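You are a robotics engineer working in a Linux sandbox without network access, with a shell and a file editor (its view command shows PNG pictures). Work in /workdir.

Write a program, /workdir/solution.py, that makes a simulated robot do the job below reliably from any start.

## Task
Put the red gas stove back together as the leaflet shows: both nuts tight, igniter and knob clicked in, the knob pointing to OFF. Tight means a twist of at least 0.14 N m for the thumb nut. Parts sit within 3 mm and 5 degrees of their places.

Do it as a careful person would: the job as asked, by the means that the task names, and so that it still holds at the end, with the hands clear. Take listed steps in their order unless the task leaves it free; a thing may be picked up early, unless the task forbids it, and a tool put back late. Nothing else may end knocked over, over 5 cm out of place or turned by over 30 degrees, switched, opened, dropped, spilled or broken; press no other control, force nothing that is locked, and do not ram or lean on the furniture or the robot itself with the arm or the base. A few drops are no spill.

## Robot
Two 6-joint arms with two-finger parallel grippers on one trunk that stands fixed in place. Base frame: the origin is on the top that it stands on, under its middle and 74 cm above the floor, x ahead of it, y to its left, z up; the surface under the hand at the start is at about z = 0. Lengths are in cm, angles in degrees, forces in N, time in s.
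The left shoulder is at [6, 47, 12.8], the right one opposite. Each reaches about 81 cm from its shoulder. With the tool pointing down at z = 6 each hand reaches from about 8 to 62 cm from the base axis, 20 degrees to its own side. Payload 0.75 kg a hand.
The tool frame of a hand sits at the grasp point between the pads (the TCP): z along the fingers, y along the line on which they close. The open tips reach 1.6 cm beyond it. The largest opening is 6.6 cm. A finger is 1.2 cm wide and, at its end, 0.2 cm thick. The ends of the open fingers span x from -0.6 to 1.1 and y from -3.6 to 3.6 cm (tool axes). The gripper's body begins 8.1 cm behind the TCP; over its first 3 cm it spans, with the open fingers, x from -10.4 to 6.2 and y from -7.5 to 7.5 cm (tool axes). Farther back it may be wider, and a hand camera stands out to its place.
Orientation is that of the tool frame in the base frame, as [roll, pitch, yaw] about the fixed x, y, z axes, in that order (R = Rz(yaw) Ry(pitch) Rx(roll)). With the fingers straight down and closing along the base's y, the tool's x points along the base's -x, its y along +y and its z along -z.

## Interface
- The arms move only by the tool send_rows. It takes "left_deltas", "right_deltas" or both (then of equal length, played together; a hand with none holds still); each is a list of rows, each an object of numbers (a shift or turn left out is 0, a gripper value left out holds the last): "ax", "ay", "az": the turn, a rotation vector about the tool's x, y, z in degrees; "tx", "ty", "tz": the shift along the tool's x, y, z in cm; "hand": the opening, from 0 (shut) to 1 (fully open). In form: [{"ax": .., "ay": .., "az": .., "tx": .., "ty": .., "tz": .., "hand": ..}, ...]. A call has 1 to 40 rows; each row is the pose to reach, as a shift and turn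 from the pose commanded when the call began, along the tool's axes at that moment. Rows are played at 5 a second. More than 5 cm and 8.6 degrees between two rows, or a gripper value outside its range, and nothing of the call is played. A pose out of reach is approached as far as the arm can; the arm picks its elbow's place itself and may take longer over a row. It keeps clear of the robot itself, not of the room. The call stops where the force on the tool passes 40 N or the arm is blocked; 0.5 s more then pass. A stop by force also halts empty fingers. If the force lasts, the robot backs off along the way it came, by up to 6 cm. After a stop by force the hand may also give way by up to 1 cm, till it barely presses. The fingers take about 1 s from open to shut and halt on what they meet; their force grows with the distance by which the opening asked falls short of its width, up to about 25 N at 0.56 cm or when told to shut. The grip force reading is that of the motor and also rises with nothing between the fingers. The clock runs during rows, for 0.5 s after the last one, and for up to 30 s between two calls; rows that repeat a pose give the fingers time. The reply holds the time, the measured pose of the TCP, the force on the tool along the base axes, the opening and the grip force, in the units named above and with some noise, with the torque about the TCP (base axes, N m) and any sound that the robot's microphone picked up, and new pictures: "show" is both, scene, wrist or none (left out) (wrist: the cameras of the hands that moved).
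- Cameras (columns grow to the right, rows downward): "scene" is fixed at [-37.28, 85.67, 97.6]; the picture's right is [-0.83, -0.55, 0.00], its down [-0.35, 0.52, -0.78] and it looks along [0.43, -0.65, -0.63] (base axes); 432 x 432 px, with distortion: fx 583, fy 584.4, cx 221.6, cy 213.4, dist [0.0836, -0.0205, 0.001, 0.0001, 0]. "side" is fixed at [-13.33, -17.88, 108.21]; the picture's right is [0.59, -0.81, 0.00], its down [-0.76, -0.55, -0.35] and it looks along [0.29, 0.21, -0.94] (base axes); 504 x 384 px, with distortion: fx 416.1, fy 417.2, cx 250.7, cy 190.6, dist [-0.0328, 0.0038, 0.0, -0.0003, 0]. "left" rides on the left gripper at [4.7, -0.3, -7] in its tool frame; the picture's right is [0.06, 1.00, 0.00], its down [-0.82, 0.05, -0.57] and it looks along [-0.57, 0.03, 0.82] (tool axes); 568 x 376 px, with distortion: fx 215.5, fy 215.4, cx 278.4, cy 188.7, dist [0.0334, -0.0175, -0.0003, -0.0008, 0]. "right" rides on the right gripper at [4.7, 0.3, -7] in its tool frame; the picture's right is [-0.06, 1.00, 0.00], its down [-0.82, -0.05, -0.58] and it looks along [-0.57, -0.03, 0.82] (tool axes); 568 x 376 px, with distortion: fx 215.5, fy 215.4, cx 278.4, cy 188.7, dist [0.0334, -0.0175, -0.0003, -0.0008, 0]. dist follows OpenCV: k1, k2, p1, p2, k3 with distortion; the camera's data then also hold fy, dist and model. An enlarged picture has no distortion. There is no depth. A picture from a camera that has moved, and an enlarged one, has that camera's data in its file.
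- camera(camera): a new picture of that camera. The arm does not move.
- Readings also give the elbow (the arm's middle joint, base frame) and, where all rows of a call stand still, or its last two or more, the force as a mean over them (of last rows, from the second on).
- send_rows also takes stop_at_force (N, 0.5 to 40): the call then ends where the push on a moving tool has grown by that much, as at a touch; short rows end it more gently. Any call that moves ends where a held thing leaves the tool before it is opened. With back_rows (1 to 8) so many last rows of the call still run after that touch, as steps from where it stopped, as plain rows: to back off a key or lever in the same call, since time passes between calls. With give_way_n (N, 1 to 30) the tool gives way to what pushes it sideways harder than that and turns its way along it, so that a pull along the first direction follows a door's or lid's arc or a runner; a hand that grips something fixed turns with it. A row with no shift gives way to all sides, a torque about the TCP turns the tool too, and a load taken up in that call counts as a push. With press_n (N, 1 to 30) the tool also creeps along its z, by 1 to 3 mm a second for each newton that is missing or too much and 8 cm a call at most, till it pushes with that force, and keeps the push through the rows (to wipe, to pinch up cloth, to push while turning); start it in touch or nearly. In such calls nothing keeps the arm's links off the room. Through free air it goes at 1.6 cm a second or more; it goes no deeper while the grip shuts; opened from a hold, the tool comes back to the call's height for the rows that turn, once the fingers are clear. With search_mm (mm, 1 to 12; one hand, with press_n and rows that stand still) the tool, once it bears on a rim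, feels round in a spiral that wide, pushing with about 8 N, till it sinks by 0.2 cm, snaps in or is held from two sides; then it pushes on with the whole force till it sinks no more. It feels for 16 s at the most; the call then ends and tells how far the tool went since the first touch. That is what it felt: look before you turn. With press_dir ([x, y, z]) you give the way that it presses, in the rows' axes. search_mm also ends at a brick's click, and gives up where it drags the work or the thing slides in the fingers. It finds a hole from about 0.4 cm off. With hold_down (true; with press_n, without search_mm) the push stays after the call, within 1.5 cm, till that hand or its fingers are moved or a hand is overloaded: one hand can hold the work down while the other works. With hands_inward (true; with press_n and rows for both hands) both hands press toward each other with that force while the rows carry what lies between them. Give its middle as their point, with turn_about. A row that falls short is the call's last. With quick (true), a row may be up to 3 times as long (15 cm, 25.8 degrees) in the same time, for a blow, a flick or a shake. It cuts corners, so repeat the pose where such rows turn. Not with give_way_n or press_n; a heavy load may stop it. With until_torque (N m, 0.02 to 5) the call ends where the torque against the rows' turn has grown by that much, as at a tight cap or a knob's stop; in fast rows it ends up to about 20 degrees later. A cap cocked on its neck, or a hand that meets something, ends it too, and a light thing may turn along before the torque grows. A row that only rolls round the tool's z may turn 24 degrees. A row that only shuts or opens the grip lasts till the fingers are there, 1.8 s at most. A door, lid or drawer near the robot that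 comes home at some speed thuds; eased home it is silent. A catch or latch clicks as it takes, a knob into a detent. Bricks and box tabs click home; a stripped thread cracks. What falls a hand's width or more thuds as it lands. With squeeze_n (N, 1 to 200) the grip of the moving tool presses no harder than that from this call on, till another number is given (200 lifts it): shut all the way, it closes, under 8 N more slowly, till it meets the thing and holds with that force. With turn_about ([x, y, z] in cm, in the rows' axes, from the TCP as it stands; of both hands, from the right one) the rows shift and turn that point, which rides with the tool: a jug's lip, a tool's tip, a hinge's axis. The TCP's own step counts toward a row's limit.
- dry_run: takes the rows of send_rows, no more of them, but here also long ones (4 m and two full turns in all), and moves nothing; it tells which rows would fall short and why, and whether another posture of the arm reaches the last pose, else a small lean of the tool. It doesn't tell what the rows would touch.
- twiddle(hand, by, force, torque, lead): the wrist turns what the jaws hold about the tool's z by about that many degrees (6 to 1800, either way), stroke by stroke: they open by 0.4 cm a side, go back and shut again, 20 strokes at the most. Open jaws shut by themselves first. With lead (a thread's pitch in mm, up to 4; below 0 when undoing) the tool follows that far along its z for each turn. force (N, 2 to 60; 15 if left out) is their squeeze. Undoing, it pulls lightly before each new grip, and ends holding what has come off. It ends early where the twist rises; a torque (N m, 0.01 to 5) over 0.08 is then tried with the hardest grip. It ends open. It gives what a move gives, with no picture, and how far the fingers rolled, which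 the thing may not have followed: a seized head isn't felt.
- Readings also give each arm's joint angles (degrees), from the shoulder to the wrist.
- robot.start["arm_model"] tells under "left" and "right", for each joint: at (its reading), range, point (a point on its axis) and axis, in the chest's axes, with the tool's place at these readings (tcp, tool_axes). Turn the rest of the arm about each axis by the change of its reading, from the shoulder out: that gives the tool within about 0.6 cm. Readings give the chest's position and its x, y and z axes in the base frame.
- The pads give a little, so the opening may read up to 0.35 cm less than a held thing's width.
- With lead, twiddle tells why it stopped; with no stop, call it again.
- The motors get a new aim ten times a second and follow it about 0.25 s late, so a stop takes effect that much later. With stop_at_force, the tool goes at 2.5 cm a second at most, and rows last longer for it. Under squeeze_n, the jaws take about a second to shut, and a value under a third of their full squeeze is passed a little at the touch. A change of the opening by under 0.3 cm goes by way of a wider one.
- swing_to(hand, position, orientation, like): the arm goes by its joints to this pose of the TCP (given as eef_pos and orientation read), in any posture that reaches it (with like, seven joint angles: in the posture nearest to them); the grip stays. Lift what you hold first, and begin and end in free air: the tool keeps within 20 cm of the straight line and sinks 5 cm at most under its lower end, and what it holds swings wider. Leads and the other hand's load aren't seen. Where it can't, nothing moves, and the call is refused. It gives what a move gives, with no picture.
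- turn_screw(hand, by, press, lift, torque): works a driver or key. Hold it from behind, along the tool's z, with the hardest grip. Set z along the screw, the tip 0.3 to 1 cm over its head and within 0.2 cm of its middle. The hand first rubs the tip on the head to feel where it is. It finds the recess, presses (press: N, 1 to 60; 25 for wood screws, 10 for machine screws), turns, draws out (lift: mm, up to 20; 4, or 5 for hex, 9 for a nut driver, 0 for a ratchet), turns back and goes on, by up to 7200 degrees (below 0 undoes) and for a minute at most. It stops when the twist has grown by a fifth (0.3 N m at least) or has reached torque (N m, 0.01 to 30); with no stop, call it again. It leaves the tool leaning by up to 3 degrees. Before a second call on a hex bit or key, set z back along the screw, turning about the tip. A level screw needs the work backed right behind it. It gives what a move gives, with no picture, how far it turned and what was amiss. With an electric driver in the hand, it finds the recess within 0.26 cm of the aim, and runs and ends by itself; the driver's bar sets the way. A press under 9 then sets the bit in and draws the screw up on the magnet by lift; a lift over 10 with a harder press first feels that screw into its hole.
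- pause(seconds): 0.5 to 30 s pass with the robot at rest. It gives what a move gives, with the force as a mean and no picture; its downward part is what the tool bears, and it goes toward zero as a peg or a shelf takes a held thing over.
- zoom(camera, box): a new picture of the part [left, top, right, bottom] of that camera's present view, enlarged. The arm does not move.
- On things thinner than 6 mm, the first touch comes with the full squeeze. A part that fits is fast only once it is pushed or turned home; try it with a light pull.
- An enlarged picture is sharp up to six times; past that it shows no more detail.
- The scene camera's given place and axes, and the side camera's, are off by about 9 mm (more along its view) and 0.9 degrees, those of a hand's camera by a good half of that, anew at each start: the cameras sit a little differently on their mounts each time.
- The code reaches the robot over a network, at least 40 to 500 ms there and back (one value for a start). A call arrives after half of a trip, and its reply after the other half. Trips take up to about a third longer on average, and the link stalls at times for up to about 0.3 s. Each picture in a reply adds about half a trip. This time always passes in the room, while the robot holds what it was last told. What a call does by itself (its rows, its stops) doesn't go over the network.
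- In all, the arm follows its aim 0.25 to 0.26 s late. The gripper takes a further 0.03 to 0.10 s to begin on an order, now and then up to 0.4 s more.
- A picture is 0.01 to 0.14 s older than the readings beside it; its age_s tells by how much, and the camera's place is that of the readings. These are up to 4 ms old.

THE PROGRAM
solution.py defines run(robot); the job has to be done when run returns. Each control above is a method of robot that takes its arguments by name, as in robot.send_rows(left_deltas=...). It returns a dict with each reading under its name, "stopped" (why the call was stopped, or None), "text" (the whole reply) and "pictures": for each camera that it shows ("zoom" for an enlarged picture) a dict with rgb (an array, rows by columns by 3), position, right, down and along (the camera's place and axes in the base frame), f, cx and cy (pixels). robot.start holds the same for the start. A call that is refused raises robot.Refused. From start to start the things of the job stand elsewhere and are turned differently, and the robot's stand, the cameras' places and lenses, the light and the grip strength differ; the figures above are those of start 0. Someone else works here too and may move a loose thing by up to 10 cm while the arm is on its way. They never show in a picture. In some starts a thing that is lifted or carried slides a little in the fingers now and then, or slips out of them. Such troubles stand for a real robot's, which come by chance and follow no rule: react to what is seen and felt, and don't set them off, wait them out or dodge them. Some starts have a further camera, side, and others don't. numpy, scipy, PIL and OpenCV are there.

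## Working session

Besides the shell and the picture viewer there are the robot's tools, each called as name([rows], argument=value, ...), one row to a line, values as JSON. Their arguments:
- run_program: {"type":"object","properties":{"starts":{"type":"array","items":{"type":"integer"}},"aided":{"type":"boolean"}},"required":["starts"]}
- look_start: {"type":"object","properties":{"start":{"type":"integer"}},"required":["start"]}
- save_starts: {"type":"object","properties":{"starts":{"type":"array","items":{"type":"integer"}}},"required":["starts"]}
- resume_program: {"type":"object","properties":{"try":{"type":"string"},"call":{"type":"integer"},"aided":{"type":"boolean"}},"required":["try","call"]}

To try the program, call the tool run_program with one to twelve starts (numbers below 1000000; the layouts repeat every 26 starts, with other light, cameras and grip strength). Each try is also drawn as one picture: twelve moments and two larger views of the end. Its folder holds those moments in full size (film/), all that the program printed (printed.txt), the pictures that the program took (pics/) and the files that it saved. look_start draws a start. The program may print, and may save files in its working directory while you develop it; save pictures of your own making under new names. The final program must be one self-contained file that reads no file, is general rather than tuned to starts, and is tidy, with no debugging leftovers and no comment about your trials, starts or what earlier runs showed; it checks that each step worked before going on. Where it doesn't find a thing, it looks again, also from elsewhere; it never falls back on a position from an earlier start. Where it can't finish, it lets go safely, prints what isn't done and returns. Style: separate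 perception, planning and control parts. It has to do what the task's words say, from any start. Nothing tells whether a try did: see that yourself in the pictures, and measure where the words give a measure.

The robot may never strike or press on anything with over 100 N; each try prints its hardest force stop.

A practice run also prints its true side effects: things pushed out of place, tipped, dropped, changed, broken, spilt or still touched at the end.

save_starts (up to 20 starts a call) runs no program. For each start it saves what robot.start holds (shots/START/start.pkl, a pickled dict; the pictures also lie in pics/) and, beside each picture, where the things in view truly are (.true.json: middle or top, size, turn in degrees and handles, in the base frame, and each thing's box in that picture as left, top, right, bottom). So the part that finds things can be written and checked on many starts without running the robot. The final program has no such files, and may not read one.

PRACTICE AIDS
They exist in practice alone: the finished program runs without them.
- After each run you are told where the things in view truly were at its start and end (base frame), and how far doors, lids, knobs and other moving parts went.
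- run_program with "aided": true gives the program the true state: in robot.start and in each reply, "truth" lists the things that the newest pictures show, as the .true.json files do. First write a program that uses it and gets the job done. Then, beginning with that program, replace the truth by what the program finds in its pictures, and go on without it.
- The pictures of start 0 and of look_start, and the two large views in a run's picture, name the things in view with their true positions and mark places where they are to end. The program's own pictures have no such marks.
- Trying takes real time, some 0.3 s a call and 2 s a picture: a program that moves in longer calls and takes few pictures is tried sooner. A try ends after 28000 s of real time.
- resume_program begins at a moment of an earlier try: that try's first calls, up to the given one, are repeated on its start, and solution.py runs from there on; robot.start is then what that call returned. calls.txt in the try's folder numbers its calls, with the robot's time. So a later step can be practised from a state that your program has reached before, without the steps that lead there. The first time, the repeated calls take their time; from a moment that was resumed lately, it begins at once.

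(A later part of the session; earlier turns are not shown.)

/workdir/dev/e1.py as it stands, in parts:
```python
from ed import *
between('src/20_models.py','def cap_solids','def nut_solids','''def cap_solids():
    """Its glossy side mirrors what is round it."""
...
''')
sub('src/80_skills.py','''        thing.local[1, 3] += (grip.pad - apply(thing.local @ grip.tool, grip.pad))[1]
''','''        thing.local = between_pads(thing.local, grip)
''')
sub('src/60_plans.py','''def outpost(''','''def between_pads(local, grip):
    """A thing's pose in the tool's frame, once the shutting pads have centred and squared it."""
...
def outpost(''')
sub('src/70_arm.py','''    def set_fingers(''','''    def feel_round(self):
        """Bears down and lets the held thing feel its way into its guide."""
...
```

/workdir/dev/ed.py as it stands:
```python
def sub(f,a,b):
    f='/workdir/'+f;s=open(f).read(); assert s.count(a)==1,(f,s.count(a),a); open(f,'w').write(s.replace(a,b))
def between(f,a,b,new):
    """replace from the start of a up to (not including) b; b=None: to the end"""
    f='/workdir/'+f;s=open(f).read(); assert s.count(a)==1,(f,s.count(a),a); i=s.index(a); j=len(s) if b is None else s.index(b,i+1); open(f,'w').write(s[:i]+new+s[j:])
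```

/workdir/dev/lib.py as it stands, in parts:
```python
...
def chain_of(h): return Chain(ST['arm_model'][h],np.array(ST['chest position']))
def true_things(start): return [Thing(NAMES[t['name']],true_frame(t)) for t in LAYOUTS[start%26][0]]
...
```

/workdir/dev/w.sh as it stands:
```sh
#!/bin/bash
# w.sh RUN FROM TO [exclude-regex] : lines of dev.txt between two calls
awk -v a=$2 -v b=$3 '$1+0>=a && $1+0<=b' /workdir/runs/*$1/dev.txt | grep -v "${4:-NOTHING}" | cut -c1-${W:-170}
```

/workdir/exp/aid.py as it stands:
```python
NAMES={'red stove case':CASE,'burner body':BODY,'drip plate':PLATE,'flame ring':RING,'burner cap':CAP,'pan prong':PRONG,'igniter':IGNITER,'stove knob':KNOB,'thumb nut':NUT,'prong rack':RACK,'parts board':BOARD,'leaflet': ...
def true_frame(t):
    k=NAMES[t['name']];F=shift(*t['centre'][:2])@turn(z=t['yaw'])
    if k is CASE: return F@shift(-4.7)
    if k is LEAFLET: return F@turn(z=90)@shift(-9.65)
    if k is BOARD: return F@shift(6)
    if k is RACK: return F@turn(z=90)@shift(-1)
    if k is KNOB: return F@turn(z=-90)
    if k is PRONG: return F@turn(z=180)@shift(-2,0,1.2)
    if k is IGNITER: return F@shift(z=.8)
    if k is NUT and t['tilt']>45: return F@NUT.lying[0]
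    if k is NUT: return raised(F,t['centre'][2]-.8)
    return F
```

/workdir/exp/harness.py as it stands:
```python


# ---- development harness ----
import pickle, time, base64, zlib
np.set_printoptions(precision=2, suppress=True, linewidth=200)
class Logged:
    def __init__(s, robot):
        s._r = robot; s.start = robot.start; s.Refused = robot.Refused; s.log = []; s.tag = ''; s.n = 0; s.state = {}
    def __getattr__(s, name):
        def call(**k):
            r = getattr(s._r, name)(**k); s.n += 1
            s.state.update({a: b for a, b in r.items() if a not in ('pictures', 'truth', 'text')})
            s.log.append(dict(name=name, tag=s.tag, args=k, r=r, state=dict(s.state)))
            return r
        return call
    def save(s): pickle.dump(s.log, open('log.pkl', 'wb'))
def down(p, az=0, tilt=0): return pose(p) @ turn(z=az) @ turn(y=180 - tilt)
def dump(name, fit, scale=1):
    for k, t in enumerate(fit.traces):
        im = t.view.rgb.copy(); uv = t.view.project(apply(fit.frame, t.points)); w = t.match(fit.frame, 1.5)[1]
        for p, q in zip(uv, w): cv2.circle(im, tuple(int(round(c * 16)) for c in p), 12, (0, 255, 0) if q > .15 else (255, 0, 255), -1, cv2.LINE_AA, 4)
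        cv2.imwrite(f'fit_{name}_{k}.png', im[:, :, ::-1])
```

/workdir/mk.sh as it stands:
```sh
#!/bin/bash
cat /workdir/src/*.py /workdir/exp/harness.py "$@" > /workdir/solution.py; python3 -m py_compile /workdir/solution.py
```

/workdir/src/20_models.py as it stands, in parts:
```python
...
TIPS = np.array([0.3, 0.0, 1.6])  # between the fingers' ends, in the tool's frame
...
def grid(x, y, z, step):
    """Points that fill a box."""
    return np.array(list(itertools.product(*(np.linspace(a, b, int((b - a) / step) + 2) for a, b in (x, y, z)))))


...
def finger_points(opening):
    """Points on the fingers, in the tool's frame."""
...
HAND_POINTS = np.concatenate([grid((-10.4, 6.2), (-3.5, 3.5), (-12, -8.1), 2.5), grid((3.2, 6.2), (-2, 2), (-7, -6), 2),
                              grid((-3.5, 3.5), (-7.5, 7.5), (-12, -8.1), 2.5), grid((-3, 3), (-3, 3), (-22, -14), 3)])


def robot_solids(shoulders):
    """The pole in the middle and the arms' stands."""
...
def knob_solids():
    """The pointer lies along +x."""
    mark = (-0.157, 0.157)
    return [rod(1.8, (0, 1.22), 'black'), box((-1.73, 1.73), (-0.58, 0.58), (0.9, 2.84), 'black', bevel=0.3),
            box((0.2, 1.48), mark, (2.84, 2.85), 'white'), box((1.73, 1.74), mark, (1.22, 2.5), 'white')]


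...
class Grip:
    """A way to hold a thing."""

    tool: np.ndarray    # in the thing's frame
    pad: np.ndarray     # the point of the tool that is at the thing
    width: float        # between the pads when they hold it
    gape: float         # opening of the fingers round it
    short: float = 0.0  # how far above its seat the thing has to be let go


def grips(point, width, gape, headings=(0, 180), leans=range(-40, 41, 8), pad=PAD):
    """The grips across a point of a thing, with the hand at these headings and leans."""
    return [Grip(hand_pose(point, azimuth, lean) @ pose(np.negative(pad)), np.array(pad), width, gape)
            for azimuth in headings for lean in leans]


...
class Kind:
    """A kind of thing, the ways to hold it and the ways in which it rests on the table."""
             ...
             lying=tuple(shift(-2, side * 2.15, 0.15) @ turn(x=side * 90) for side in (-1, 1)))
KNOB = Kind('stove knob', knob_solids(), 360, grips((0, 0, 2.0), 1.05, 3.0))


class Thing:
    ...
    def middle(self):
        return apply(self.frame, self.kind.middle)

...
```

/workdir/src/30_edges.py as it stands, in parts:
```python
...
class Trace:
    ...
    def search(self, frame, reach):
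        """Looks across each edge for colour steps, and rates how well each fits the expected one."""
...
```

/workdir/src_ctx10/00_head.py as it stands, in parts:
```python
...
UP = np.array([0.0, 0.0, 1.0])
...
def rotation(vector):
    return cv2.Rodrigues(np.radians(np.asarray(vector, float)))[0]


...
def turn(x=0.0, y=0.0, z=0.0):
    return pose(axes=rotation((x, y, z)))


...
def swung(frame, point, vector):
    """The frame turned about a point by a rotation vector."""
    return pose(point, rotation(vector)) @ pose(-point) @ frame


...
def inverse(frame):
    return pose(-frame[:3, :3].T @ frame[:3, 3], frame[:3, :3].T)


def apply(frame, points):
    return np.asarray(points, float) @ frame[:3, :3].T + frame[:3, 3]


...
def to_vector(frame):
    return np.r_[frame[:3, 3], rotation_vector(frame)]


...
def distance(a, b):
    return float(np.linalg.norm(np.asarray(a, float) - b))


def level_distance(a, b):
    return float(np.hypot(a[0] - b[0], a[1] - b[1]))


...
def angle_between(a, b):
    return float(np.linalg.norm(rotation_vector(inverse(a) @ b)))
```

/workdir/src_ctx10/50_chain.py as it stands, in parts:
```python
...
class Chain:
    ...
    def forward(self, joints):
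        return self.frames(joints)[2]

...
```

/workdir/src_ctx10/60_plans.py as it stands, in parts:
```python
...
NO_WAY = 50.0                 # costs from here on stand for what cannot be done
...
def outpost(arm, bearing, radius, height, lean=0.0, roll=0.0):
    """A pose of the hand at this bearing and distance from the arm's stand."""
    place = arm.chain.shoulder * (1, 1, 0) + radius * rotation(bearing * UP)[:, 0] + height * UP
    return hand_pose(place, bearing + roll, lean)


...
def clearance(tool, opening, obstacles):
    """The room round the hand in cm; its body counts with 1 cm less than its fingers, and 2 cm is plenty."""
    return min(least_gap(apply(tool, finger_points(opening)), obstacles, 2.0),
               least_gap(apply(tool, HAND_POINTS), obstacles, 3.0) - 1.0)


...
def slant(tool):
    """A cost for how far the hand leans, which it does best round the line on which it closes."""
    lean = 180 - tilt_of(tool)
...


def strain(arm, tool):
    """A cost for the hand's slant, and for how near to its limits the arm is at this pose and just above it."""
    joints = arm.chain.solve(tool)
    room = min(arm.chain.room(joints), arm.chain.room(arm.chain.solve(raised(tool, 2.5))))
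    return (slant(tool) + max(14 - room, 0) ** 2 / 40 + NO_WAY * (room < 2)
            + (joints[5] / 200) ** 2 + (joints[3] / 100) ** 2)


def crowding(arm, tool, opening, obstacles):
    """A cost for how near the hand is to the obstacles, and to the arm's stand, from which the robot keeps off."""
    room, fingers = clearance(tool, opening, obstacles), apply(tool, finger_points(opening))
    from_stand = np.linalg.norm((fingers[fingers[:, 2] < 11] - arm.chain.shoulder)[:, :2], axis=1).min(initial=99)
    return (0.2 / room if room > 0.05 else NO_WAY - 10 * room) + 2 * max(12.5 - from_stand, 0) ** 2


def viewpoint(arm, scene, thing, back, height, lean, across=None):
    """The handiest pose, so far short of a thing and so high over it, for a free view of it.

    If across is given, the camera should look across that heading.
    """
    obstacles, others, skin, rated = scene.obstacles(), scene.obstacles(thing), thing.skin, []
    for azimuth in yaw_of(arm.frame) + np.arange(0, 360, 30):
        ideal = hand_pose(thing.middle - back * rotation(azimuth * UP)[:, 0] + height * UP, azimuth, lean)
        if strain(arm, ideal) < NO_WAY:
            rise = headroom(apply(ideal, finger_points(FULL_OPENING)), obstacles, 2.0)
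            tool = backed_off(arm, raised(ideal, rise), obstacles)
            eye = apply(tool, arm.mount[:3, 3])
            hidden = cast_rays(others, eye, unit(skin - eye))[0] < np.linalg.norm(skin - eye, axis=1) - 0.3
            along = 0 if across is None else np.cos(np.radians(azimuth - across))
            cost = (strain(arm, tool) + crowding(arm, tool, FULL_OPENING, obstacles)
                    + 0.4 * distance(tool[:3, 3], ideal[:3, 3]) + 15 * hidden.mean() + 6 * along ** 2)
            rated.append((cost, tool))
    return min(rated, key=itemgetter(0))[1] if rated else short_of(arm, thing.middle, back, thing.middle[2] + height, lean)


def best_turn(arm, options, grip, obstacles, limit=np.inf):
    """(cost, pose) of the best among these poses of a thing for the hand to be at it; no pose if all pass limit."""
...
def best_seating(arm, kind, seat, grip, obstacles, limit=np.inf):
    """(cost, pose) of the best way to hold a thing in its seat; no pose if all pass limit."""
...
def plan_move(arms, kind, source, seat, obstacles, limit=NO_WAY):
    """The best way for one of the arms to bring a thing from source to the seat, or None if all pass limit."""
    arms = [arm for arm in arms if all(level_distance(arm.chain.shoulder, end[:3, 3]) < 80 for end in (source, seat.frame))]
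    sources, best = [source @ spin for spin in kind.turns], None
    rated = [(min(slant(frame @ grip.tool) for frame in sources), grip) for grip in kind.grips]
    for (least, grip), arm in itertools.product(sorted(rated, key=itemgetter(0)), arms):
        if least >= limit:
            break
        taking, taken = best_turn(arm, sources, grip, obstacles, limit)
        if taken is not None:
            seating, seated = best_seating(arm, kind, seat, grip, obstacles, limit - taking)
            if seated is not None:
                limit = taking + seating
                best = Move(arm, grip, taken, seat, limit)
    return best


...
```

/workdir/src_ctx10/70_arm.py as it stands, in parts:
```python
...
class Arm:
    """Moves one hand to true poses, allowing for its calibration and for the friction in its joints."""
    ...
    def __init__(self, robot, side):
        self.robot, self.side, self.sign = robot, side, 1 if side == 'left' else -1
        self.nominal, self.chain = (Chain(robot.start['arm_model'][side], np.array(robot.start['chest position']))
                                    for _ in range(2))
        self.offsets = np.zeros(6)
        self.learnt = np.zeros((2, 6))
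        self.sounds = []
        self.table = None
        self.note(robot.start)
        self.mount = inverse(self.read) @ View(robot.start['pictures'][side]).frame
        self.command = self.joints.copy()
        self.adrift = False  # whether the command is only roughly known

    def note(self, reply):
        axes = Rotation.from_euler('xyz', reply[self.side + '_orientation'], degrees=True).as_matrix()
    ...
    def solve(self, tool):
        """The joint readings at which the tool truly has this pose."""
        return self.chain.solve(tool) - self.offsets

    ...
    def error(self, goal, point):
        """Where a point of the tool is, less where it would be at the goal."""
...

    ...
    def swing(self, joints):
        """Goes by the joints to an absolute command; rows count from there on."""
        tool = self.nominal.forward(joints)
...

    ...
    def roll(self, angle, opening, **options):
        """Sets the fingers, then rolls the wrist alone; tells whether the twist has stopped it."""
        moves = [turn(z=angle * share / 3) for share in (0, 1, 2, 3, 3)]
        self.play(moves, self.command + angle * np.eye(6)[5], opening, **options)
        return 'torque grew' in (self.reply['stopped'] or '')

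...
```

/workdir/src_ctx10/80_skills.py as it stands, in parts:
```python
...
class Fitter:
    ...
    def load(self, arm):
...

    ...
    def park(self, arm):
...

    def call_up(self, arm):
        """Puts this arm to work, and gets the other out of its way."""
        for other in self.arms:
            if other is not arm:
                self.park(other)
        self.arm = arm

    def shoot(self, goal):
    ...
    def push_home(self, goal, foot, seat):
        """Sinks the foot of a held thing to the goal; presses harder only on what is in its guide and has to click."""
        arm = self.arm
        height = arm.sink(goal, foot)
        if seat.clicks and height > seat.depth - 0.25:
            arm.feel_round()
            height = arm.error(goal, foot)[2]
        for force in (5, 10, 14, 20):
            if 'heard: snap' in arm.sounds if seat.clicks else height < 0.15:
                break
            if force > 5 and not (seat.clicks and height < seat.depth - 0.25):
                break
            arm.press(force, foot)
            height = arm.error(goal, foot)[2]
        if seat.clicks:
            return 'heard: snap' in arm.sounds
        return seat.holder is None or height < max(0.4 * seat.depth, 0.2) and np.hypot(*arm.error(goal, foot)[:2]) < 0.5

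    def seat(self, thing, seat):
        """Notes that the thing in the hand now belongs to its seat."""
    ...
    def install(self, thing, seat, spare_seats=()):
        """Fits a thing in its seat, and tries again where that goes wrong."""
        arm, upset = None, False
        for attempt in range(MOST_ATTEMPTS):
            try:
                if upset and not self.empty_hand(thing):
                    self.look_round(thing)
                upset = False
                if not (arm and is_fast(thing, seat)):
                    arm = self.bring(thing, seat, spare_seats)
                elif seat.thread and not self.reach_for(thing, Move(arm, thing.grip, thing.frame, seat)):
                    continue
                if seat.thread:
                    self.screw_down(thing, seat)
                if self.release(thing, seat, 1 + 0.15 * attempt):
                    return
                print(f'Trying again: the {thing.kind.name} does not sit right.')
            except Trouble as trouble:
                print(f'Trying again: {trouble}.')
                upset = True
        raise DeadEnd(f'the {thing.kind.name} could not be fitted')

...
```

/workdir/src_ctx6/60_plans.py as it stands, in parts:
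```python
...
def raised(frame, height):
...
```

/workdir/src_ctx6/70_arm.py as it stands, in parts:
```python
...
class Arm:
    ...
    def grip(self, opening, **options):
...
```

```bash
cd /workdir; W=330 dev/w.sh 024_start208 555 600 "  fit\|held" | head -40; cd dev; python3 - <<'EOF'
from lib import *
np.set_printoptions(precision=1,suppress=True,linewidth=200)
out=[]
for n in range(26):
    for t in true_things(n):
        if t.kind.grips:
            d=min(level_distance(t.middle,(6,s*47)) for s in (1,-1));out.append((round(d,1),n,t.kind.name,t.middle[:2].round(1)))
for o in sorted(out,key=lambda o:o[0])[:14]: print(o)
L=load('024_start208')
for i in range(554,575):
    e=L[i];r=e['r'];print(i+1,e['name'],r.get('left_eef_pos'),r.get('left_orientation'),r.get('left_joint angles'),[l[:150] for l in r['text'].splitlines() if 'reach' in l or 'meet' in l][:1])
EOF
```

```text
 555  1286   misfit plate 0.15 0.5
 555  1286   release plate True [-0.00 0.00 -0.00|-0.0 0.0 -0.4] TRUE [ 0.1 -0.2  7. ] foot 6.0 yaw -90 tilt 0 (mine [-0.  0.  7.] y-0 t1)
 555  1286 reach_for ring left lean 0 cost 0.7 to body
 557  1299   !! left None left hand out of reach, approached as far as the arm can: row 3 (row 3: the arm would meet the robot's body; short by 0.9 cm and 0.0 degrees) w 6.6 at [18.4 38.4  4.1]
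 557  1299 TROUBLE Trouble the left arm refuses: it found no way there; nothing moved 
 558  1300   !! left None left hand out of reach, approached as far as the arm can: row 1 (row 1: the arm would meet the robot's body; short by 2.2 cm and 1.0 degrees) w 6.6 at [18.4 38.4  4.1]
 558  1300 TROUBLE Trouble the left arm refuses: it found no way there; nothing moved 
 559  1301   !! left None left hand out of reach, approached as far as the arm can: row 1 (row 1: the arm would meet the robot's body; short by 2.1 cm and 1.0 degrees) w 6.6 at [18.4 38.4  4.1]
 559  1301 TROUBLE Trouble the left arm refuses: it found no way there; nothing moved 
 560  1302   !! left None left hand out of reach, approached as far as the arm can: row 1 (row 1: the arm would meet the robot's body; short by 2.1 cm and 1.0 degrees) w 6.6 at [18.4 38.4  4.1]
 560  1302 TROUBLE Trouble the left arm refuses: it found no way there; nothing moved 
 561  1303   !! left None left hand out of reach, approached as far as the arm can: row 1 (row 1: the arm would meet the robot's body; short by 2.1 cm and 0.0 degrees) w 6.6 at [18.4 38.4  4.1]
 561  1303 TROUBLE Trouble the left arm refuses: it found no way there; nothing moved 
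 562  1304   !! left None left hand out of reach, approached as far as the arm can: row 1 (row 1: the arm would meet the robot's body; short by 2.2 cm and 0.0 degrees) w 6.6 at [18.4 38.4  4.1]
 562  1304   settle [-0.63 0.50 1.90]
 563  1304 TROUBLE Trouble the left arm refuses: it found no way there; nothing moved 
 564  1306   !! left None left hand out of reach, approached as far as the arm can: row 1 (row 1: the arm would meet the robot's body; short by 1.9 cm and 1.0 degrees) w 6.6 at [18.4 38.4  4.1]
 564  1306 TROUBLE Trouble the left arm refuses: it found no way there; nothing moved 
 565  1306   !! left None left hand out of reach, approached as far as the arm can: row 1 (row 1: the arm would meet the robot's body; short by 2.0 cm and 1.0 degrees) w 6.6 at [18.4 38.4  4.1]
 565  1306 TROUBLE Trouble the left arm refuses: it found no way there; nothing moved 
 566  1308   !! left None left hand out of reach, approached as far as the arm can: row 1 (row 1: the arm would meet the robot's body; short by 2.0 cm and 1.0 degrees) w 6.6 at [18.4 38.4  4.1]
 566  1308 TROUBLE Trouble the left arm refuses: it found no way there; nothing moved 
 567  1309   !! left None left hand out of reach, approached as far as the arm can: row 1 (row 1: the arm would meet the robot's body; short by 2.0 cm and 0.0 degrees) w 6.6 at [18.3 38.4  4. ]
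 567  1309 TROUBLE Trouble the left arm refuses: it found no way there; nothing moved 
 568  1310   !! left None left hand out of reach, approached as far as the arm can: row 1 (row 1: the arm would meet the robot's body; short by 2.0 cm and 0.0 degrees) w 6.6 at [18.3 38.4  4. ]
 568  1310   settle [-0.67 0.52 1.84]
 569  1310 TROUBLE Trouble the left arm refuses: it found no way there; nothing moved 
 570  1311   !! left None left hand out of reach, approached as far as the arm can: row 1 (row 1: the arm would meet the robot's body; short by 2.0 cm and 1.0 degrees) w 6.6 at [18.3 38.4  4. ]
 570  1311 TROUBLE Trouble the left arm refuses: it found no way there; nothing moved 
 571  1312   !! left None left hand out of reach, approached as far as the arm can: row 1 (row 1: the arm would meet the robot's body; short by 2.2 cm and 1.0 degrees) w 6.6 at [18.3 38.4  4. ]
 571  1312 TROUBLE Trouble the left arm refuses: it found no way there; nothing moved 
 572  1313   !! left None left hand out of reach, approached as far as the arm can: row 1 (row 1: the arm would meet the robot's body; short by 2.1 cm and 1.0 degrees) w 6.6 at [18.3 38.4  4. ]
 572  1313 TROUBLE Trouble the left arm refuses: it found no way there; nothing moved 
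 573  1314   !! left None left hand out of reach, approached as far as the arm can: row 1 (row 1: the arm would meet the robot's body; short by 2.1 cm and 1.0 degrees) w 6.6 at [18.3 38.4  4. ]
 573  1314 TROUBLE Trouble the left arm refuses: it found no way there; nothing moved 
 574  1315   !! left None left hand out of reach, approached as far as the arm can: row 1 (row 1: the arm would meet the robot's body; short by 1.9 cm and 1.0 degrees) w 6.6 at [18.3 38.4  4. ]
 574  1315   settle [-0.68 0.51 1.82]
 575  1315 TROUBLE Trouble the hand does not get to the flame ring 
 575  1315 empty_hand ring TRUE [ 13.9 -38.5   0.9] foot 0.0 yaw 27 tilt 0 (mine [ 12.8 -39.    0.9] y156 t0)
 576  1317 TROUBLE Trouble the left arm refuses: it found no way there; nothing moved 
(13.6, 21, 'flame ring', array([11.3, 34.5]))
(14.1, 2, 'flame ring', array([20.1, 46.1]))
(14.4, 8, 'thumb nut', array([ 19.9, -43.4]))
(14.5, 5, 'flame ring', array([ 4.4, 32.6]))
(14.5, 15, 'flame ring', array([14.6, 35.3]))
(14.5, 18, 'stove knob', array([ 20.4, -45.1]))
(14.6, 2, 'stove knob', array([ 12.6, -34. ]))
(14.7, 0, 'flame ring', array([17.6, 37.9]))
(15.2, 9, 'flame ring', array([20.5, 42.6]))
(15.2, 20, 'thumb nut', array([ 16.5, -36. ]))
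(15.5, 17, 'flame ring', array([19.3, 39.1]))
(15.5, 19, 'flame ring', array([19.4, 39.3]))
(16.0, 3, 'stove knob', array([ 17.6, -36. ]))
(16.4, 1, 'stove knob', array([ 19.4, -56.5]))
555 zoom None None None []
556 send_rows [17.52, 38.14, 4.9] [-178.8, -1.0, 156.0] [35.7, -30.4, 0.0, 154.5, 1.6, 56.7, 10.8] []
557 send_rows [17.19, 38.27, 4.18] [-178.6, -0.6, 156.0] [35.9, -30.4, 0.0, 156.2, 1.8, 54.6, 10.8] ["left hand out of reach, approached as far as the arm can: row 3 (row 3: the arm would meet the robot's body; short by 0.9 cm and 0.0 degrees)"]
558 send_rows [17.18, 38.28, 4.16] [-178.6, -0.6, 156.0] [35.9, -30.4, 0.0, 156.2, 1.8, 54.6, 10.8] ["left hand out of reach, approached as far as the arm can: row 1 (row 1: the arm would meet the robot's body; short by 2.2 cm and 1.0 degrees)"]
559 send_rows [17.16, 38.29, 4.15] [-178.6, -0.6, 156.0] [35.9, -30.4, 0.0, 156.2, 1.8, 54.5, 10.8] ["left hand out of reach, approached as far as the arm can: row 1 (row 1: the arm would meet the robot's body; short by 2.1 cm and 1.0 degrees)"]
560 send_rows [17.14, 38.29, 4.13] [-178.7, -0.7, 156.0] [36.0, -30.3, 0.0, 156.2, 1.8, 54.5, 10.9] ["left hand out of reach, approached as far as the arm can: row 1 (row 1: the arm would meet the robot's body; short by 2.1 cm and 1.0 degrees)"]
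561 send_rows [17.13, 38.29, 4.12] [-178.7, -0.7, 156.0] [36.0, -30.3, 0.0, 156.3, 1.8, 54.5, 10.9] ["left hand out of reach, approached as far as the arm can: row 1 (row 1: the arm would meet the robot's body; short by 2.1 cm and 0.0 degrees)"]
562 send_rows [17.12, 38.29, 4.12] [-178.7, -0.7, 156.0] [36.0, -30.3, 0.0, 156.3, 1.8, 54.5, 10.9] ["left hand out of reach, approached as far as the arm can: row 1 (row 1: the arm would meet the robot's body; short by 2.2 cm and 0.0 degrees)"]
563 zoom None None None []
564 send_rows [17.11, 38.3, 4.11] [-178.7, -0.7, 156.0] [36.0, -30.3, 0.0, 156.3, 1.8, 54.5, 10.9] ["left hand out of reach, approached as far as the arm can: row 1 (row 1: the arm would meet the robot's body; short by 1.9 cm and 1.0 degrees)"]
565 send_rows [17.11, 38.3, 4.1] [-178.7, -0.7, 156.0] [36.0, -30.3, 0.0, 156.3, 1.8, 54.5, 10.9] ["left hand out of reach, approached as far as the arm can: row 1 (row 1: the arm would meet the robot's body; short by 2.0 cm and 1.0 degrees)"]
566 send_rows [17.11, 38.3, 4.1] [-178.7, -0.8, 156.0] [36.0, -30.3, 0.0, 156.3, 1.8, 54.5, 10.9] ["left hand out of reach, approached as far as the arm can: row 1 (row 1: the arm would meet the robot's body; short by 2.0 cm and 1.0 degrees)"]
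567 send_rows [17.1, 38.3, 4.09] [-178.7, -0.8, 156.0] [36.0, -30.3, 0.0, 156.3, 1.8, 54.5, 10.9] ["left hand out of reach, approached as far as the arm can: row 1 (row 1: the arm would meet the robot's body; short by 2.0 cm and 0.0 degrees)"]
568 send_rows [17.1, 38.3, 4.09] [-178.7, -0.8, 156.0] [36.0, -30.3, 0.0, 156.3, 1.8, 54.5, 10.9] ["left hand out of reach, approached as far as the arm can: row 1 (row 1: the arm would meet the robot's body; short by 2.0 cm and 0.0 degrees)"]
569 zoom None None None []
570 send_rows [17.09, 38.3, 4.08] [-178.7, -0.8, 156.0] [36.0, -30.3, 0.0, 156.3, 1.8, 54.5, 10.9] ["left hand out of reach, approached as far as the arm can: row 1 (row 1: the arm would meet the robot's body; short by 2.0 cm and 1.0 degrees)"]
571 send_rows [17.09, 38.3, 4.08] [-178.7, -0.8, 156.0] [36.0, -30.2, 0.0, 156.3, 1.8, 54.5, 10.9] ["left hand out of reach, approached as far as the arm can: row 1 (row 1: the arm would meet the robot's body; short by 2.2 cm and 1.0 degrees)"]
572 send_rows [17.09, 38.3, 4.08] [-178.7, -0.8, 156.0] [36.0, -30.2, 0.0, 156.3, 1.8, 54.5, 10.9] ["left hand out of reach, approached as far as the arm can: row 1 (row 1: the arm would meet the robot's body; short by 2.1 cm and 1.0 degrees)"]
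573 send_rows [17.09, 38.3, 4.08] [-178.7, -0.8, 156.0] [36.0, -30.2, 0.0, 156.3, 1.8, 54.5, 10.9] ["left hand out of reach, approached as far as the arm can: row 1 (row 1: the arm would meet the robot's body; short by 2.1 cm and 1.0 degrees)"]
574 send_rows [17.09, 38.3, 4.07] [-178.7, -0.8, 156.0] [36.1, -30.2, 0.0, 156.3, 1.8, 54.5, 10.9] ["left hand out of reach, approached as far as the arm can: row 1 (row 1: the arm would meet the robot's body; short by 1.9 cm and 1.0 degrees)"]
575 zoom None None None []
```

```bash
cd /workdir; cat > exp/b1.py <<'EOF'
def run(robot):
    arm=Arm(robot,'left');out=[]
    for bearing in (-40,-95,15):
        arm.swing(arm.solve(outpost(arm,bearing,24,14)))
        back=inverse(arm.nominal.forward(arm.command))
        for z,lean,op in ((0.7,0,1),(3,0,1),(0.7,-16,1),(0.7,16,1),(0.7,0,.45),(7,0,1),(.7,-32,1)) if bearing==-40 else ((0.7,0,1),):
            for roll in range(-150,151,30):
                rs=np.arange(22,8,-.5)
                rows=[]
                for r in rs:
                    T=outpost(arm,bearing,r,z,0,roll);T=swung(T,T[:3,3],-lean*(rotation(bearing*UP)[:,1]))
                    rows.append(dict(zip(('tx','ty','tz','ax','ay','az'),map(float,to_vector(back@T))),hand=op))
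                try: t=robot.dry_run(left_deltas=rows)['text']
                except robot.Refused as e: t='REF '+str(e)
                out.append((bearing,z,lean,op,roll,t))
    pickle.dump(out,open('out.pkl','wb'));print(out[0][-1][:600])
EOF
./mk.sh exp/b1.py
```

```text
(no output)
```

run_program(starts=[8])

```text
start 8: the program ran to its end; ended at 23 s after 102 calls; force stops 0; side effects: none; picture: runs/025_start8/film.png
truly, at the start (base frame, cm): red stove case middle [33.0, 0.2, 4.3], turned -90.0 degrees; burner body middle [15.5, 29.5, 2.4], turned 28.0 degrees; drip plate middle [38.9, 30.2, 1.0], turned -6.0 degrees; flame ring middle [14.8, 3.3, 0.9], turned -76.0 degrees; burner cap middle [10.6, -10.0, 0.8], turned 152.0 degrees; pan prong middle [44.1, -19.5, 3.4], turned 177.0 degrees; pan prong middle [43.9, -23.5, 3.4], turned 177.0 degrees; pan prong middle [43.8, -27.5, 3.4], turned 177.0 degrees; pan prong middle [43.6, -31.5, 3.4], turned 177.0 degrees; igniter middle [30.8, -32.4, 3.6], turned -106.0 degrees; stove knob middle [13.9, -20.9, 1.4], turned -149.0 degrees; thumb nut middle [48.1, -6.2, 0.8], turned 138.0 degrees; thumb nut middle [19.9, -43.4, 0.8], turned -5.0 degrees; parts board middle [32.5, -26.7, 1.0], turned -106.0 degrees; prong rack middle [42.9, -25.5, 1.2], turned -93.0 degrees
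truly, at the end (base frame, cm): red stove case middle [33.0, 0.2, 4.3], turned -90.0 degrees; burner body middle [15.5, 29.5, 2.4], turned 28.0 degrees; drip plate middle [38.9, 30.2, 1.0], turned -6.0 degrees; flame ring middle [14.8, 3.3, 0.9], turned -76.0 degrees; burner cap middle [10.6, -10.0, 0.8], turned 152.0 degrees; pan prong middle [44.1, -19.5, 3.4], turned 177.0 degrees; pan prong middle [43.9, -23.5, 3.4], turned 177.0 degrees; pan prong middle [43.8, -27.5, 3.4], turned 177.0 degrees; pan prong middle [43.6, -31.5, 3.4], turned 177.0 degrees; igniter middle [30.8, -32.4, 3.6], turned -106.0 degrees; stove knob middle [13.9, -20.9, 1.4], turned -149.0 degrees; thumb nut middle [48.1, -6.2, 0.8], turned 138.0 degrees; thumb nut middle [19.9, -43.4, 0.8], turned -5.0 degrees; parts board middle [32.5, -26.7, 1.0], turned -106.0 degrees; prong rack middle [42.9, -25.5, 1.2], turned -93.0 degrees
left hand would fall short: row 14, 15, 16, 17, 18, 19, 20, 21, 22, 23, 24, 25, 26, 27, 28 (row 14: the arm would meet the robot's body; short by 0.7 cm and 0.0 degrees; no clear posture reaches the last pose from here)
```

```bash
cd /workdir/dev; cat > b1.py <<'EOF'
from lib import *
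import re,collections
out=pickle.load(open('../runs/025_start8/out.pkl','rb'));rs=np.arange(22,8,-.5);T=collections.defaultdict(list);ch=chain_of('left');why=collections.Counter()
class A: chain=ch
for bearing,z,lean,op,roll,t in out:
    m=re.search(r'fall short: row (\d+).*?\(row \d+: (.*?); short by ([\d.]+)',t)
    if not m: T[bearing,z,lean,op].append(t[:12]);continue
    r=rs[int(m[1])-1];why[m[2]]+=1
    F=outpost(A,bearing,r,z,0,roll);F=swung(F,F[:3,3],-lean*(rotation(bearing*UP)[:,1]));q=ch.solve(F)
    T[bearing,z,lean,op].append('%4.1f%s'%(r,'b' if 'body' in m[2] else 'j')+('(%.0f)'%q[2] if roll==0 else ''))
for k,v in T.items(): print(k,' '.join(v))
print(why)
EOF
python3 b1.py
```

```text
(-40, 0.7, 0, 1) 15.5b 18.5b 18.5b 18.0b 16.5b 17.0b(144) 16.0b 18.0b 18.5b 18.0b 15.0b
(-40, 3, 0, 1) 15.5b 17.5b 17.0b 17.5b 15.0b 13.0b(148) 16.0b 17.5b 17.0b 17.5b 15.0b
(-40, 0.7, -16, 1) 14.0b 16.0b 15.5b 16.0b 14.0b 11.5b(145) 14.0b 16.0b 15.5b 16.0b 13.5b
(-40, 0.7, 16, 1) 22.0b 21.0b 21.0b 20.5b 19.0b 19.5b(150) 18.0b 20.5b 21.0b 20.5b 22.0b
(-40, 0.7, 0, 0.45) 15.5b 18.5b 18.5b 18.0b 16.5b 17.0b(144) 16.0b 18.0b 18.5b 18.0b 15.0b
(-40, 7, 0, 1) 14.0b 16.0b 16.0b 16.0b 14.0b 12.0b(144) 14.0b 16.0b 16.0b 15.5b 13.5b
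(-40, 0.7, -32, 1) 13.0b 14.5b 15.0b 14.5b 12.5b 10.5b(138) 13.0b 15.0b 14.5b 14.5b 12.5b
(-95, 0.7, 0, 1) 15.5b 17.0b 18.0b 18.0b 15.5b 16.5b(145) 16.0b 17.0b 18.0b 18.0b 15.5b
(15, 0.7, 0, 1) 16.0b 18.5b 18.5b 17.5b 16.5b 17.0b(144) 16.0b 18.5b 18.5b 17.5b 15.0b
Counter({"the arm would meet the robot's body": 99})
```

```bash
cd /workdir/dev; cat > b2.py <<'EOF'
from lib import *
import re,collections
np.set_printoptions(precision=1,suppress=True,linewidth=200)
out=pickle.load(open('../runs/025_start8/out.pkl','rb'));rs=np.arange(22,8,-.5);ch=chain_of('left')
class A: chain=ch
S=[]
for bearing,z,lean,op,roll,t in out:
    m=re.search(r'fall short: row (\d+)',t);r=rs[int(m[1])-1]+.25
    F=outpost(A,bearing,r,z,0,roll);F=swung(F,F[:3,3],-lean*(rotation(bearing*UP)[:,1]));S.append(((bearing,z,lean,op),F,op*6.6))
def show(P,need):
    T=collections.defaultdict(list)
    for k,F,op in S:
        p=apply(F,np.vstack([P,finger_points(op)]));T[k].append((np.linalg.norm((p-ch.shoulder)[:,:2],axis=1)-np.interp(p[:,2],*need)).min())
    for k,v in T.items(): print('%-22s'%str(k),np.array(v))
    print()
H=HAND_POINTS
show(H[H[:,0]>-4],((7,16,26),(11.5,8.5,7)))
show(H,((7,16,26),(11.5,8.5,7)))
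EOF
python3 b2.py; ls p*.py; cat p5.py | head -40
```

```text
(-40, 0.7, 0, 1)       [-0.8 -0.4  0.4 -0.9 -1.3 -0.4 -1.8 -0.9  0.4 -0.9 -1.2]
(-40, 3, 0, 1)         [ 0.  -0.6 -0.3 -0.6 -2.  -3.8 -1.  -0.6 -0.3 -0.6 -0.4]
(-40, 0.7, -16, 1)     [-0.1 -0.1 -0.3  0.  -1.2 -3.6 -1.2  0.  -0.3 -0.1 -0.6]
(-40, 0.7, 16, 1)      [ 2.8 -0.6  0.3 -1.1 -1.4  0.1 -2.4 -1.1  0.3 -1.1  2.8]
(-40, 0.7, 0, 0.45)    [-0.8 -0.4  0.4 -0.9 -1.3 -0.4 -1.8 -0.9  0.4 -0.9 -1.2]
(-40, 7, 0, 1)         [ 0.  -0.8  0.  -0.8 -1.7 -3.4 -1.7 -0.8  0.  -1.3 -0.5]
(-40, 0.7, -32, 1)     [-0.3 -0.1 -0.  -0.4 -1.3 -2.1 -0.8  0.1 -0.5 -0.1 -0.8]
(-95, 0.7, 0, 1)       [-0.8 -1.9 -0.1 -0.9 -2.3 -0.9 -1.8 -1.9 -0.1 -0.9 -0.8]
(15, 0.7, 0, 1)        [-0.3 -0.4  0.4 -1.4 -1.3 -0.4 -1.8 -0.4  0.4 -1.4 -1.2]

(-40, 0.7, 0, 1)       [-5.5 -0.4  0.4 -0.9 -1.3 -0.4 -1.8 -0.9  0.4 -0.9 -5.9]
(-40, 3, 0, 1)         [-4.7 -0.6 -0.3 -0.6 -2.  -3.8 -1.  -0.6 -0.3 -0.6 -5.1]
(-40, 0.7, -16, 1)     [-3.5 -0.1 -0.3  0.  -1.2 -3.6 -1.2  0.  -0.3 -0.1 -4. ]
(-40, 0.7, 16, 1)      [-2.  -0.6  0.3 -1.1 -1.4  0.1 -2.4 -1.1  0.3 -1.1 -2. ]
(-40, 0.7, 0, 0.45)    [-5.5 -0.4  0.4 -0.9 -1.3 -0.4 -1.8 -0.9  0.4 -0.9 -5.9]
(-40, 7, 0, 1)         [-4.7 -0.8  0.  -0.8 -1.7 -3.4 -1.7 -0.8  0.  -1.3 -5.1]
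(-40, 0.7, -32, 1)     [-0.7 -0.1 -0.  -0.4 -1.3 -2.1 -0.8  0.1 -0.5 -0.1 -1.2]
(-95, 0.7, 0, 1)       [-5.5 -1.9 -0.1 -0.9 -2.3 -0.9 -1.8 -1.9 -0.1 -0.9 -5.5]
(15, 0.7, 0, 1)        [-5.  -0.4  0.4 -1.4 -1.3 -0.4 -1.8 -0.4  0.4 -1.4 -5.9]

p1.py
p2.py
p3.py
p4.py
p5.py
from lib import *
import collections,json
Z=collections.defaultdict(list)
for s in range(26):
    for t in LAYOUTS[s][0]: Z[t['name']].append((t['centre'][2],t['tilt'],s))
for k,v in Z.items():
    m=collections.Counter((a,b) for a,b,_ in v).most_common(1)[0][0];print(k,m,[x for x in v if x[:2]!=m])
for s in range(26):
    T=true_things(s);b=[t for t in T if t.kind is BOARD][0]
    print(s,[ (t.kind.name[-4:],apply(inverse(b.frame),t.frame[:3,3])[:2].round(1).tolist()) for t in T if t.kind in (NUT,KNOB) and distance(t.frame[:2,3],apply(b.frame,(-6,0,0))[:2])<12],end='; ')
```

```bash
cd /workdir/dev; cat >> b2.py <<'EOF'
print('-----')
def pts(x): return np.array([(a*x[0],b*x[1],-x[2]) for a in (-1,1) for b in (-1,1)]+[(6.2,0,-8.1),(-x[3],0,-x[4])])
def marg(x):
    P=pts(x);o=[]
    for k,F,op in S:
        p=apply(F,P);o.append((np.linalg.norm((p-ch.shoulder)[:,:2],axis=1)-np.interp(p[:,2],(x[5],x[6]),(x[7],x[8]))).min())
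    return np.array(o)
x=least_squares(marg,[3,8.5,7,4,15,8.5,11,11.3,7.2]).x;print(x,marg(x).std(),marg(x).min(),marg(x).max());print(marg(x).reshape(-1,11))
EOF
python3 b2.py | sed -n '/-----/,$p'; grep -l plan_step *.py; cat p4.py | head -40
```

```text
-----
[ 2.   6.4  2.9  1.5 47.9  3.3 15.1 12.1  7.7] 0.5891800108342627 -2.1746719104569143 1.0684854206836683
[[-0.3  0.3  0.5 -0.2  0.7  1.   0.2 -0.2  0.5 -0.2 -0.7]
 [ 0.6  0.2 -0.1  0.2  0.1 -2.2  1.1  0.2 -0.1  0.2  0.1]
 [-0.3 -0.5 -0.8 -0.5 -0.3 -1.5 -0.3 -0.5 -0.8 -0.5 -0.7]
 [ 0.1 -0.3  0.5  0.7 -0.4  0.3 -1.3  0.7  0.5 -0.8  0.1]
 [-0.3  0.3  0.5 -0.2  0.7  1.   0.2 -0.2  0.5 -0.2 -0.7]
 [ 0.7  0.2  0.4  0.2  0.7 -1.7  0.7  0.2  0.4 -0.3  0.3]
 [ 0.3 -0.   0.6 -0.  -0.1  0.5  0.3  0.5  0.1 -0.  -0.1]
 [-0.3 -1.2  0.  -0.2 -0.3  0.5  0.2 -1.2  0.  -0.2 -0.3]
 [ 0.2  0.3  0.5 -0.7  0.7  1.   0.2  0.3  0.5 -0.7 -0.7]]
e3.py
p1.py
from p1 import *
sc,A=scene_of(12);n=sc.all(NUT)[1]
print([(t.kind.name,t.frame[:2,3].round(1),round(yaw_of(t.frame))) for t in sc.things])
for g in NUT.grips:
    l=lean_of(g.tool)
    if abs(l)<25: print(round(l),np.array([clearance(n.frame@s@g.tool,g.gape,sc.obstacles(n)) for s in NUT.turns]).round(1))
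for t in sc.things:
    print(t.kind.name,round(least_gap(apply(n.frame,NUT.skin)+.01*UP,[(t.kind.solids,t.frame)],5),2),round(min(s.gap(apply(inverse(t.frame),n.middle[None])).min() for s in t.kind.solids),2))
print(LAYOUTS[12][0])
```

```bash
cd /workdir/dev; cat > /tmp/e2.py <<'EOF'
from ed import *
sub('src/70_arm.py',"""        self.adrift = False  # whether the command is only roughly known
""","""        self.adrift = False  # whether the command is only roughly known
        self.mishaps = []    # poses of the tool at which something went wrong
""")
sub('src/70_arm.py',"""        moves = [turn(z=angle * share / 3) for share in (0, 1, 2, 3, 3)]
""","""        moves = [turn(z=part) for part in (*np.linspace(0, angle, max(int(abs(angle) / 23.8), 2) + 2), angle)]
""")
sub('src/80_skills.py','''        """Puts this arm to work, and gets the other out of its way."""
        for other in self.arms:
            if other is not arm:
                self.park(other)
        self.arm = arm
''','''        """Puts this arm to work, and gets the other out of its way. A stop of one arm resets both commands."""
        for other in self.arms:
            if other is not arm:
                self.park(other)
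                other.adrift = True
        self.arm = arm
''')
sub('src/80_skills.py',"""        return seat.holder is None or height < max(0.4 * seat.depth, 0.2) and np.hypot(*arm.error(goal, foot)[:2]) < 0.5
""","""        centred = np.hypot(*arm.error(goal, foot)[:2]) < (0.25 if seat.thread else 0.5)
        return seat.holder is None or (centred and height < max(0.4 * seat.depth, 0.2))
""")
sub('src/80_skills.py',"""                print(f'Trying again: {trouble}.')
""","""                print(f'Trying again: {trouble}.')
                self.arm.mishaps.append(self.arm.frame)
""")
between('src/60_plans.py','def strain(','def viewpoint(','''def strain(arm, tool):
    """A cost for the hand's slant, for how near to its limits the arm is here and just above, and for mishaps here."""
    joints = arm.chain.solve(tool)
    room = min(arm.chain.room(joints), arm.chain.room(arm.chain.solve(raised(tool, 2.5))))
    mishaps = sum(distance(tool[:3, 3], other[:3, 3]) < 4 and angle_between(tool, other) < 20 for other in arm.mishaps)
    return (slant(tool) + max(14 - room, 0) ** 2 / 40 + NO_WAY * (room < 2)
            + (joints[5] / 200) ** 2 + (joints[3] / 100) ** 2 + 2 * mishaps)


def stand_gap(arm, tool):
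    """How much nearer to the arm's stand the robot lets the hand come."""
    points = apply(tool, GUARDED_POINTS)
    kept_free = np.interp(points[:, 2], (3, 15), (12.2, 7.7))
    return (np.linalg.norm((points - arm.chain.shoulder)[:, :2], axis=1) - kept_free).min()


def crowding(arm, tool, opening, obstacles):
    """A cost for how near the hand is to the obstacles and to the arm's stand."""
    room = clearance(tool, opening, obstacles)
    return (0.2 / room if room > 0.05 else NO_WAY - 10 * room) + 1.5 * max(2.2 - stand_gap(arm, tool), 0) ** 2


''')
sub('src/20_models.py',"""grid((-3, 3), (-3, 3), (-22, -14), 3)])

""","""grid((-3, 3), (-3, 3), (-22, -14), 3)])
GUARDED_POINTS = np.array([*itertools.product((-2, 2), (-6.4, 6.4), [-3]), (6.2, 0, -8.1), TIPS])

""")
sub('src/20_models.py',"""    short: float = 0.0  # how far above its seat the thing has to be let go
""","""    short: float = 0.0  # how far above its seat the thing has to be let go
    cost: float = 0.0   # of a makeshift
""")
sub('src/20_models.py',"""KNOB = Kind('stove knob', knob_solids(), 360, grips((0, 0, 2.0), 1.05, 3.0))
""","""KNOB = Kind('stove knob', knob_solids(), 360, grips((0, 0, 2.0), 1.05, 3.0)
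            + [replace(grip, cost=3.0) for grip in grips((0, 0, 0.9), 3.5, 5.0, range(0, 360, 30), (-24, -12, 0, 12))])
""")
sub('src/60_plans.py',"""    rated = [(min(slant(frame @ grip.tool) for frame in sources), grip) for grip in kind.grips]""",
"""    rated = [(grip.cost + min(slant(frame @ grip.tool) for frame in sources), grip) for grip in kind.grips]""")
sub('src/60_plans.py',"""        taking, taken = best_turn(arm, sources, grip, obstacles, limit)
        if taken is not None:
            seating, seated = best_seating(arm, kind, seat, grip, obstacles, limit - taking)
            if seated is not None:
                limit = taking + seating
""","""        taking, taken = best_turn(arm, sources, grip, obstacles, limit - grip.cost)
        if taken is not None:
            seating, seated = best_seating(arm, kind, seat, grip, obstacles, limit - grip.cost - taking)
            if seated is not None:
                limit = grip.cost + taking + seating
""")
EOF
PYTHONPATH=. python3 /tmp/e2.py; cat p1.py
```

```text
from lib import *
import time,types
from multiprocessing import Pool
class FakeArm:
    def __init__(s,h): s.side=h;s.chain=chain_of(h);s.offsets=np.zeros(6)
def scene_of(s):
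    A=[FakeArm('left'),FakeArm('right')];sc=Scene([a.chain.shoulder for a in A]);sc.things=true_things(s)
    P=sorted(sc.all(PRONG),key=lambda t:apply(inverse(sc.one(RACK).frame),t.frame[:3,3])[1]);sc.things=[t for t in sc.things if t.kind is not PRONG]+P
    return sc,A
def lean_of(T): return np.degrees(np.arctan2(-T[2,0],-T[2,2]))
def route(sc,A,t,seat,spare):
    txt=''
    for k in range(5):
        m=plan_step(sc,A,t,seat,spare)
        if m is None: txt+='FAIL';break
        txt+='%s%d'%(m.arm.side[0].upper(),round(lean_of(m.grip.tool)))+('(%.0f)'%m.cost if m.cost>5 else '');t.put(m.seat.frame,m.seat.holder)
        if m.seat is seat: break
    return txt
def job(s):
    sc,A=scene_of(s);txt='%2d'%s;t0=time.time()
    for t,seat,spare in leaflet_steps(sc,A):
        txt+=' '+t.kind.name.split()[-1][:2]+':'+route(sc,A,t,seat,spare)
        t.put(seat.frame,seat.holder)
    return txt+' %.0fs'%(time.time()-t0)
if __name__=='__main__':
    with Pool(2) as p: print('\n'.join(p.map(job,[int(a) for a in sys.argv[1:]] or range(26))))
```

```bash
cd /workdir/dev; sed -i 's/s.offsets=np.zeros(6)$/s.offsets=np.zeros(6);s.mishaps=[]/' p1.py; python3 - <<'EOF'
from ed import *
sub('dev/p1.py',"+('(%.0f)'%m.cost if m.cost>5 else '');","+'b'*(m.grip.cost>0)+('(%.0f)'%m.cost if m.cost>5 else '')+('{%.1f}'%g if (g:=stand_gap(m.arm,m.source@m.grip.tool))<2.2 else '');")
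EOF
time OMP_NUM_THREADS=1 python3 p1.py
```

```text
 0 ig:R0 bo:L0 nu:R0 nu:R0 pl:L0 ri:L-16 ca:R0 pr:R-16 pr:R0 pr:R0 pr:R0 kn:R0 8s
 1 ig:R0 bo:R0 nu:R0 nu:R0 pl:L24 ri:L32(6) ca:R0 pr:R-16 pr:R0 pr:R0 pr:R0 kn:R0{1.7} 22s
 2 ig:R0 bo:L0 nu:R0 nu:R0L0 pl:L0 ri:L-16{1.8} ca:L0 pr:R0L-8 pr:R0L-8 pr:R0L24 pr:R0 kn:R-12b(6){1.8}R0 64s
 3 ig:R0 bo:L8 nu:R0 nu:R0 pl:L0 ri:L-8 ca:R0 pr:R-16 pr:R-8 pr:R0 pr:R0 kn:R-16{1.9}L8 23s
 4 ig:R24 bo:L0 nu:R0L0 nu:L0 pl:L0 ri:L0 ca:L16 pr:R8L0 pr:R8L0 pr:R8L0 pr:R8 kn:R0 45s
 5 ig:R16 bo:L0 nu:R0L0 nu:L0 pl:L0 ri:L-16{2.1} ca:R32(6) pr:R16L0 pr:R16L0 pr:R16L0 pr:R16 kn:R0{1.6} 84s
 6 ig:R0 bo:L24 nu:R0 nu:R0 pl:L16 ri:R8 ca:R0 pr:R0R16 pr:R0 pr:R0 pr:R0 kn:R0L0 24s
 7 ig:R0 bo:R0 nu:R0{1.6} nu:R0 pl:L0 ri:L16 ca:R0 pr:R0 pr:R0 pr:R0 pr:R0 kn:R0L8 23s
 8 ig:R0 bo:L0 nu:R0 nu:R-16{1.7}L0 pl:L0 ri:L0 ca:L0 pr:R-32(7) pr:R0L0 pr:R8 pr:R0 kn:R0 54s
 9 ig:R8 bo:L0 nu:R0 nu:R0L0 pl:L0 ri:L-8{1.8} ca:R8 pr:R0L0 pr:R-16 pr:R0 pr:R0 kn:R-24 47s
10 ig:R8 bo:L0{2.2} nu:L0 nu:R0{2.1} pl:L0 ri:L0 ca:L8 pr:R0L0 pr:R0L0 pr:R8 pr:R0 kn:R24 16s
11 ig:R0 bo:L8 nu:R-56(8)R0 nu:R0 pl:L0 ri:L-8 ca:R0 pr:R-16 pr:R0 pr:R0 pr:R0 kn:R0 56s
12 ig:R0 bo:L16 nu:R0 nu:R0 pl:L0 ri:L16 ca:R0 pr:R-32(8) pr:R-16 pr:R0 pr:R0 kn:R0 17s
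13 ig:R8 bo:L0 nu:R0(7) nu:R0L0 pl:L0 ri:L0 ca:R24 pr:R0L0 pr:R0L0 pr:R0L0 pr:R0 kn:R0 82s
14 ig:R0 bo:L0 nu:R0 nu:R0 pl:L0 ri:L0{2.1} ca:R0 pr:R0 pr:R0 pr:R0 pr:R0 kn:R0 8s
15 ig:R0 bo:L8 nu:R0 nu:L0 pl:L0 ri:L-16{2.2} ca:R0 pr:R-16 pr:R0 pr:R0 pr:R0 kn:L24 13s
16 ig:R24 bo:L0 nu:R0L0 nu:R-24L0 pl:L0 ri:L0 ca:L-16 pr:R16L0 pr:R16L0 pr:R16L0 pr:R16 kn:L0 83s
17 ig:R0 bo:L0 nu:R0 nu:L0 pl:L0 ri:L-8{2.1} ca:L8 pr:R0L0 pr:R0L0 pr:R16 pr:R0 kn:R0 26s
18 ig:R0 bo:L0 nu:R0 nu:R0 pl:L0 ri:L0 ca:R0 pr:R-24 pr:R-24 pr:R0 pr:R0 kn:R-16{1.8} 13s
19 ig:R0 bo:L0 nu:R0 nu:L0 pl:L0 ri:L-8{2.1} ca:R0 pr:R-24 pr:R-16 pr:R0 pr:R0 kn:R0 14s
20 ig:R0 bo:R0 nu:R-8L0 nu:R0(6){0.4} pl:L0 ri:L8 ca:R0 pr:R-16 pr:R-8 pr:R0 pr:R0 kn:R0 50s
21 ig:R8 bo:L0 nu:R0(5) nu:R8L0 pl:L0 ri:L-16{1.3} ca:R16 pr:R0L0 pr:R0L0 pr:R0L8 pr:R0 kn:R0 58s
22 ig:R0 bo:L8 nu:R0 nu:R0(5) pl:L0 ri:L8 ca:R0 pr:R-8L0 pr:R-8 pr:R0 pr:R0 kn:R0 15s
23 ig:R32(6) bo:L0 nu:R0L0 nu:R0L0 pl:L0 ri:L0 ca:L0 pr:R16L0 pr:R16L0 pr:R16L0 pr:R16 kn:R0 97s
24 ig:R16 bo:L0 nu:R0L0 nu:L0 pl:L0 ri:L0{1.7} ca:R24(5) pr:R8L0 pr:R8L0 pr:R8L8 pr:R8 kn:R0 56s
25 ig:R16 bo:L0 nu:R56(8)L0 nu:R0 pl:L0 ri:L0 ca:L16 pr:R0L16 pr:R0L-16 pr:R0L24 pr:R0 kn:R0b{2.0}L0 64s
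real	9m7.686s
user	16m59.888s
sys	0m0.576s
```

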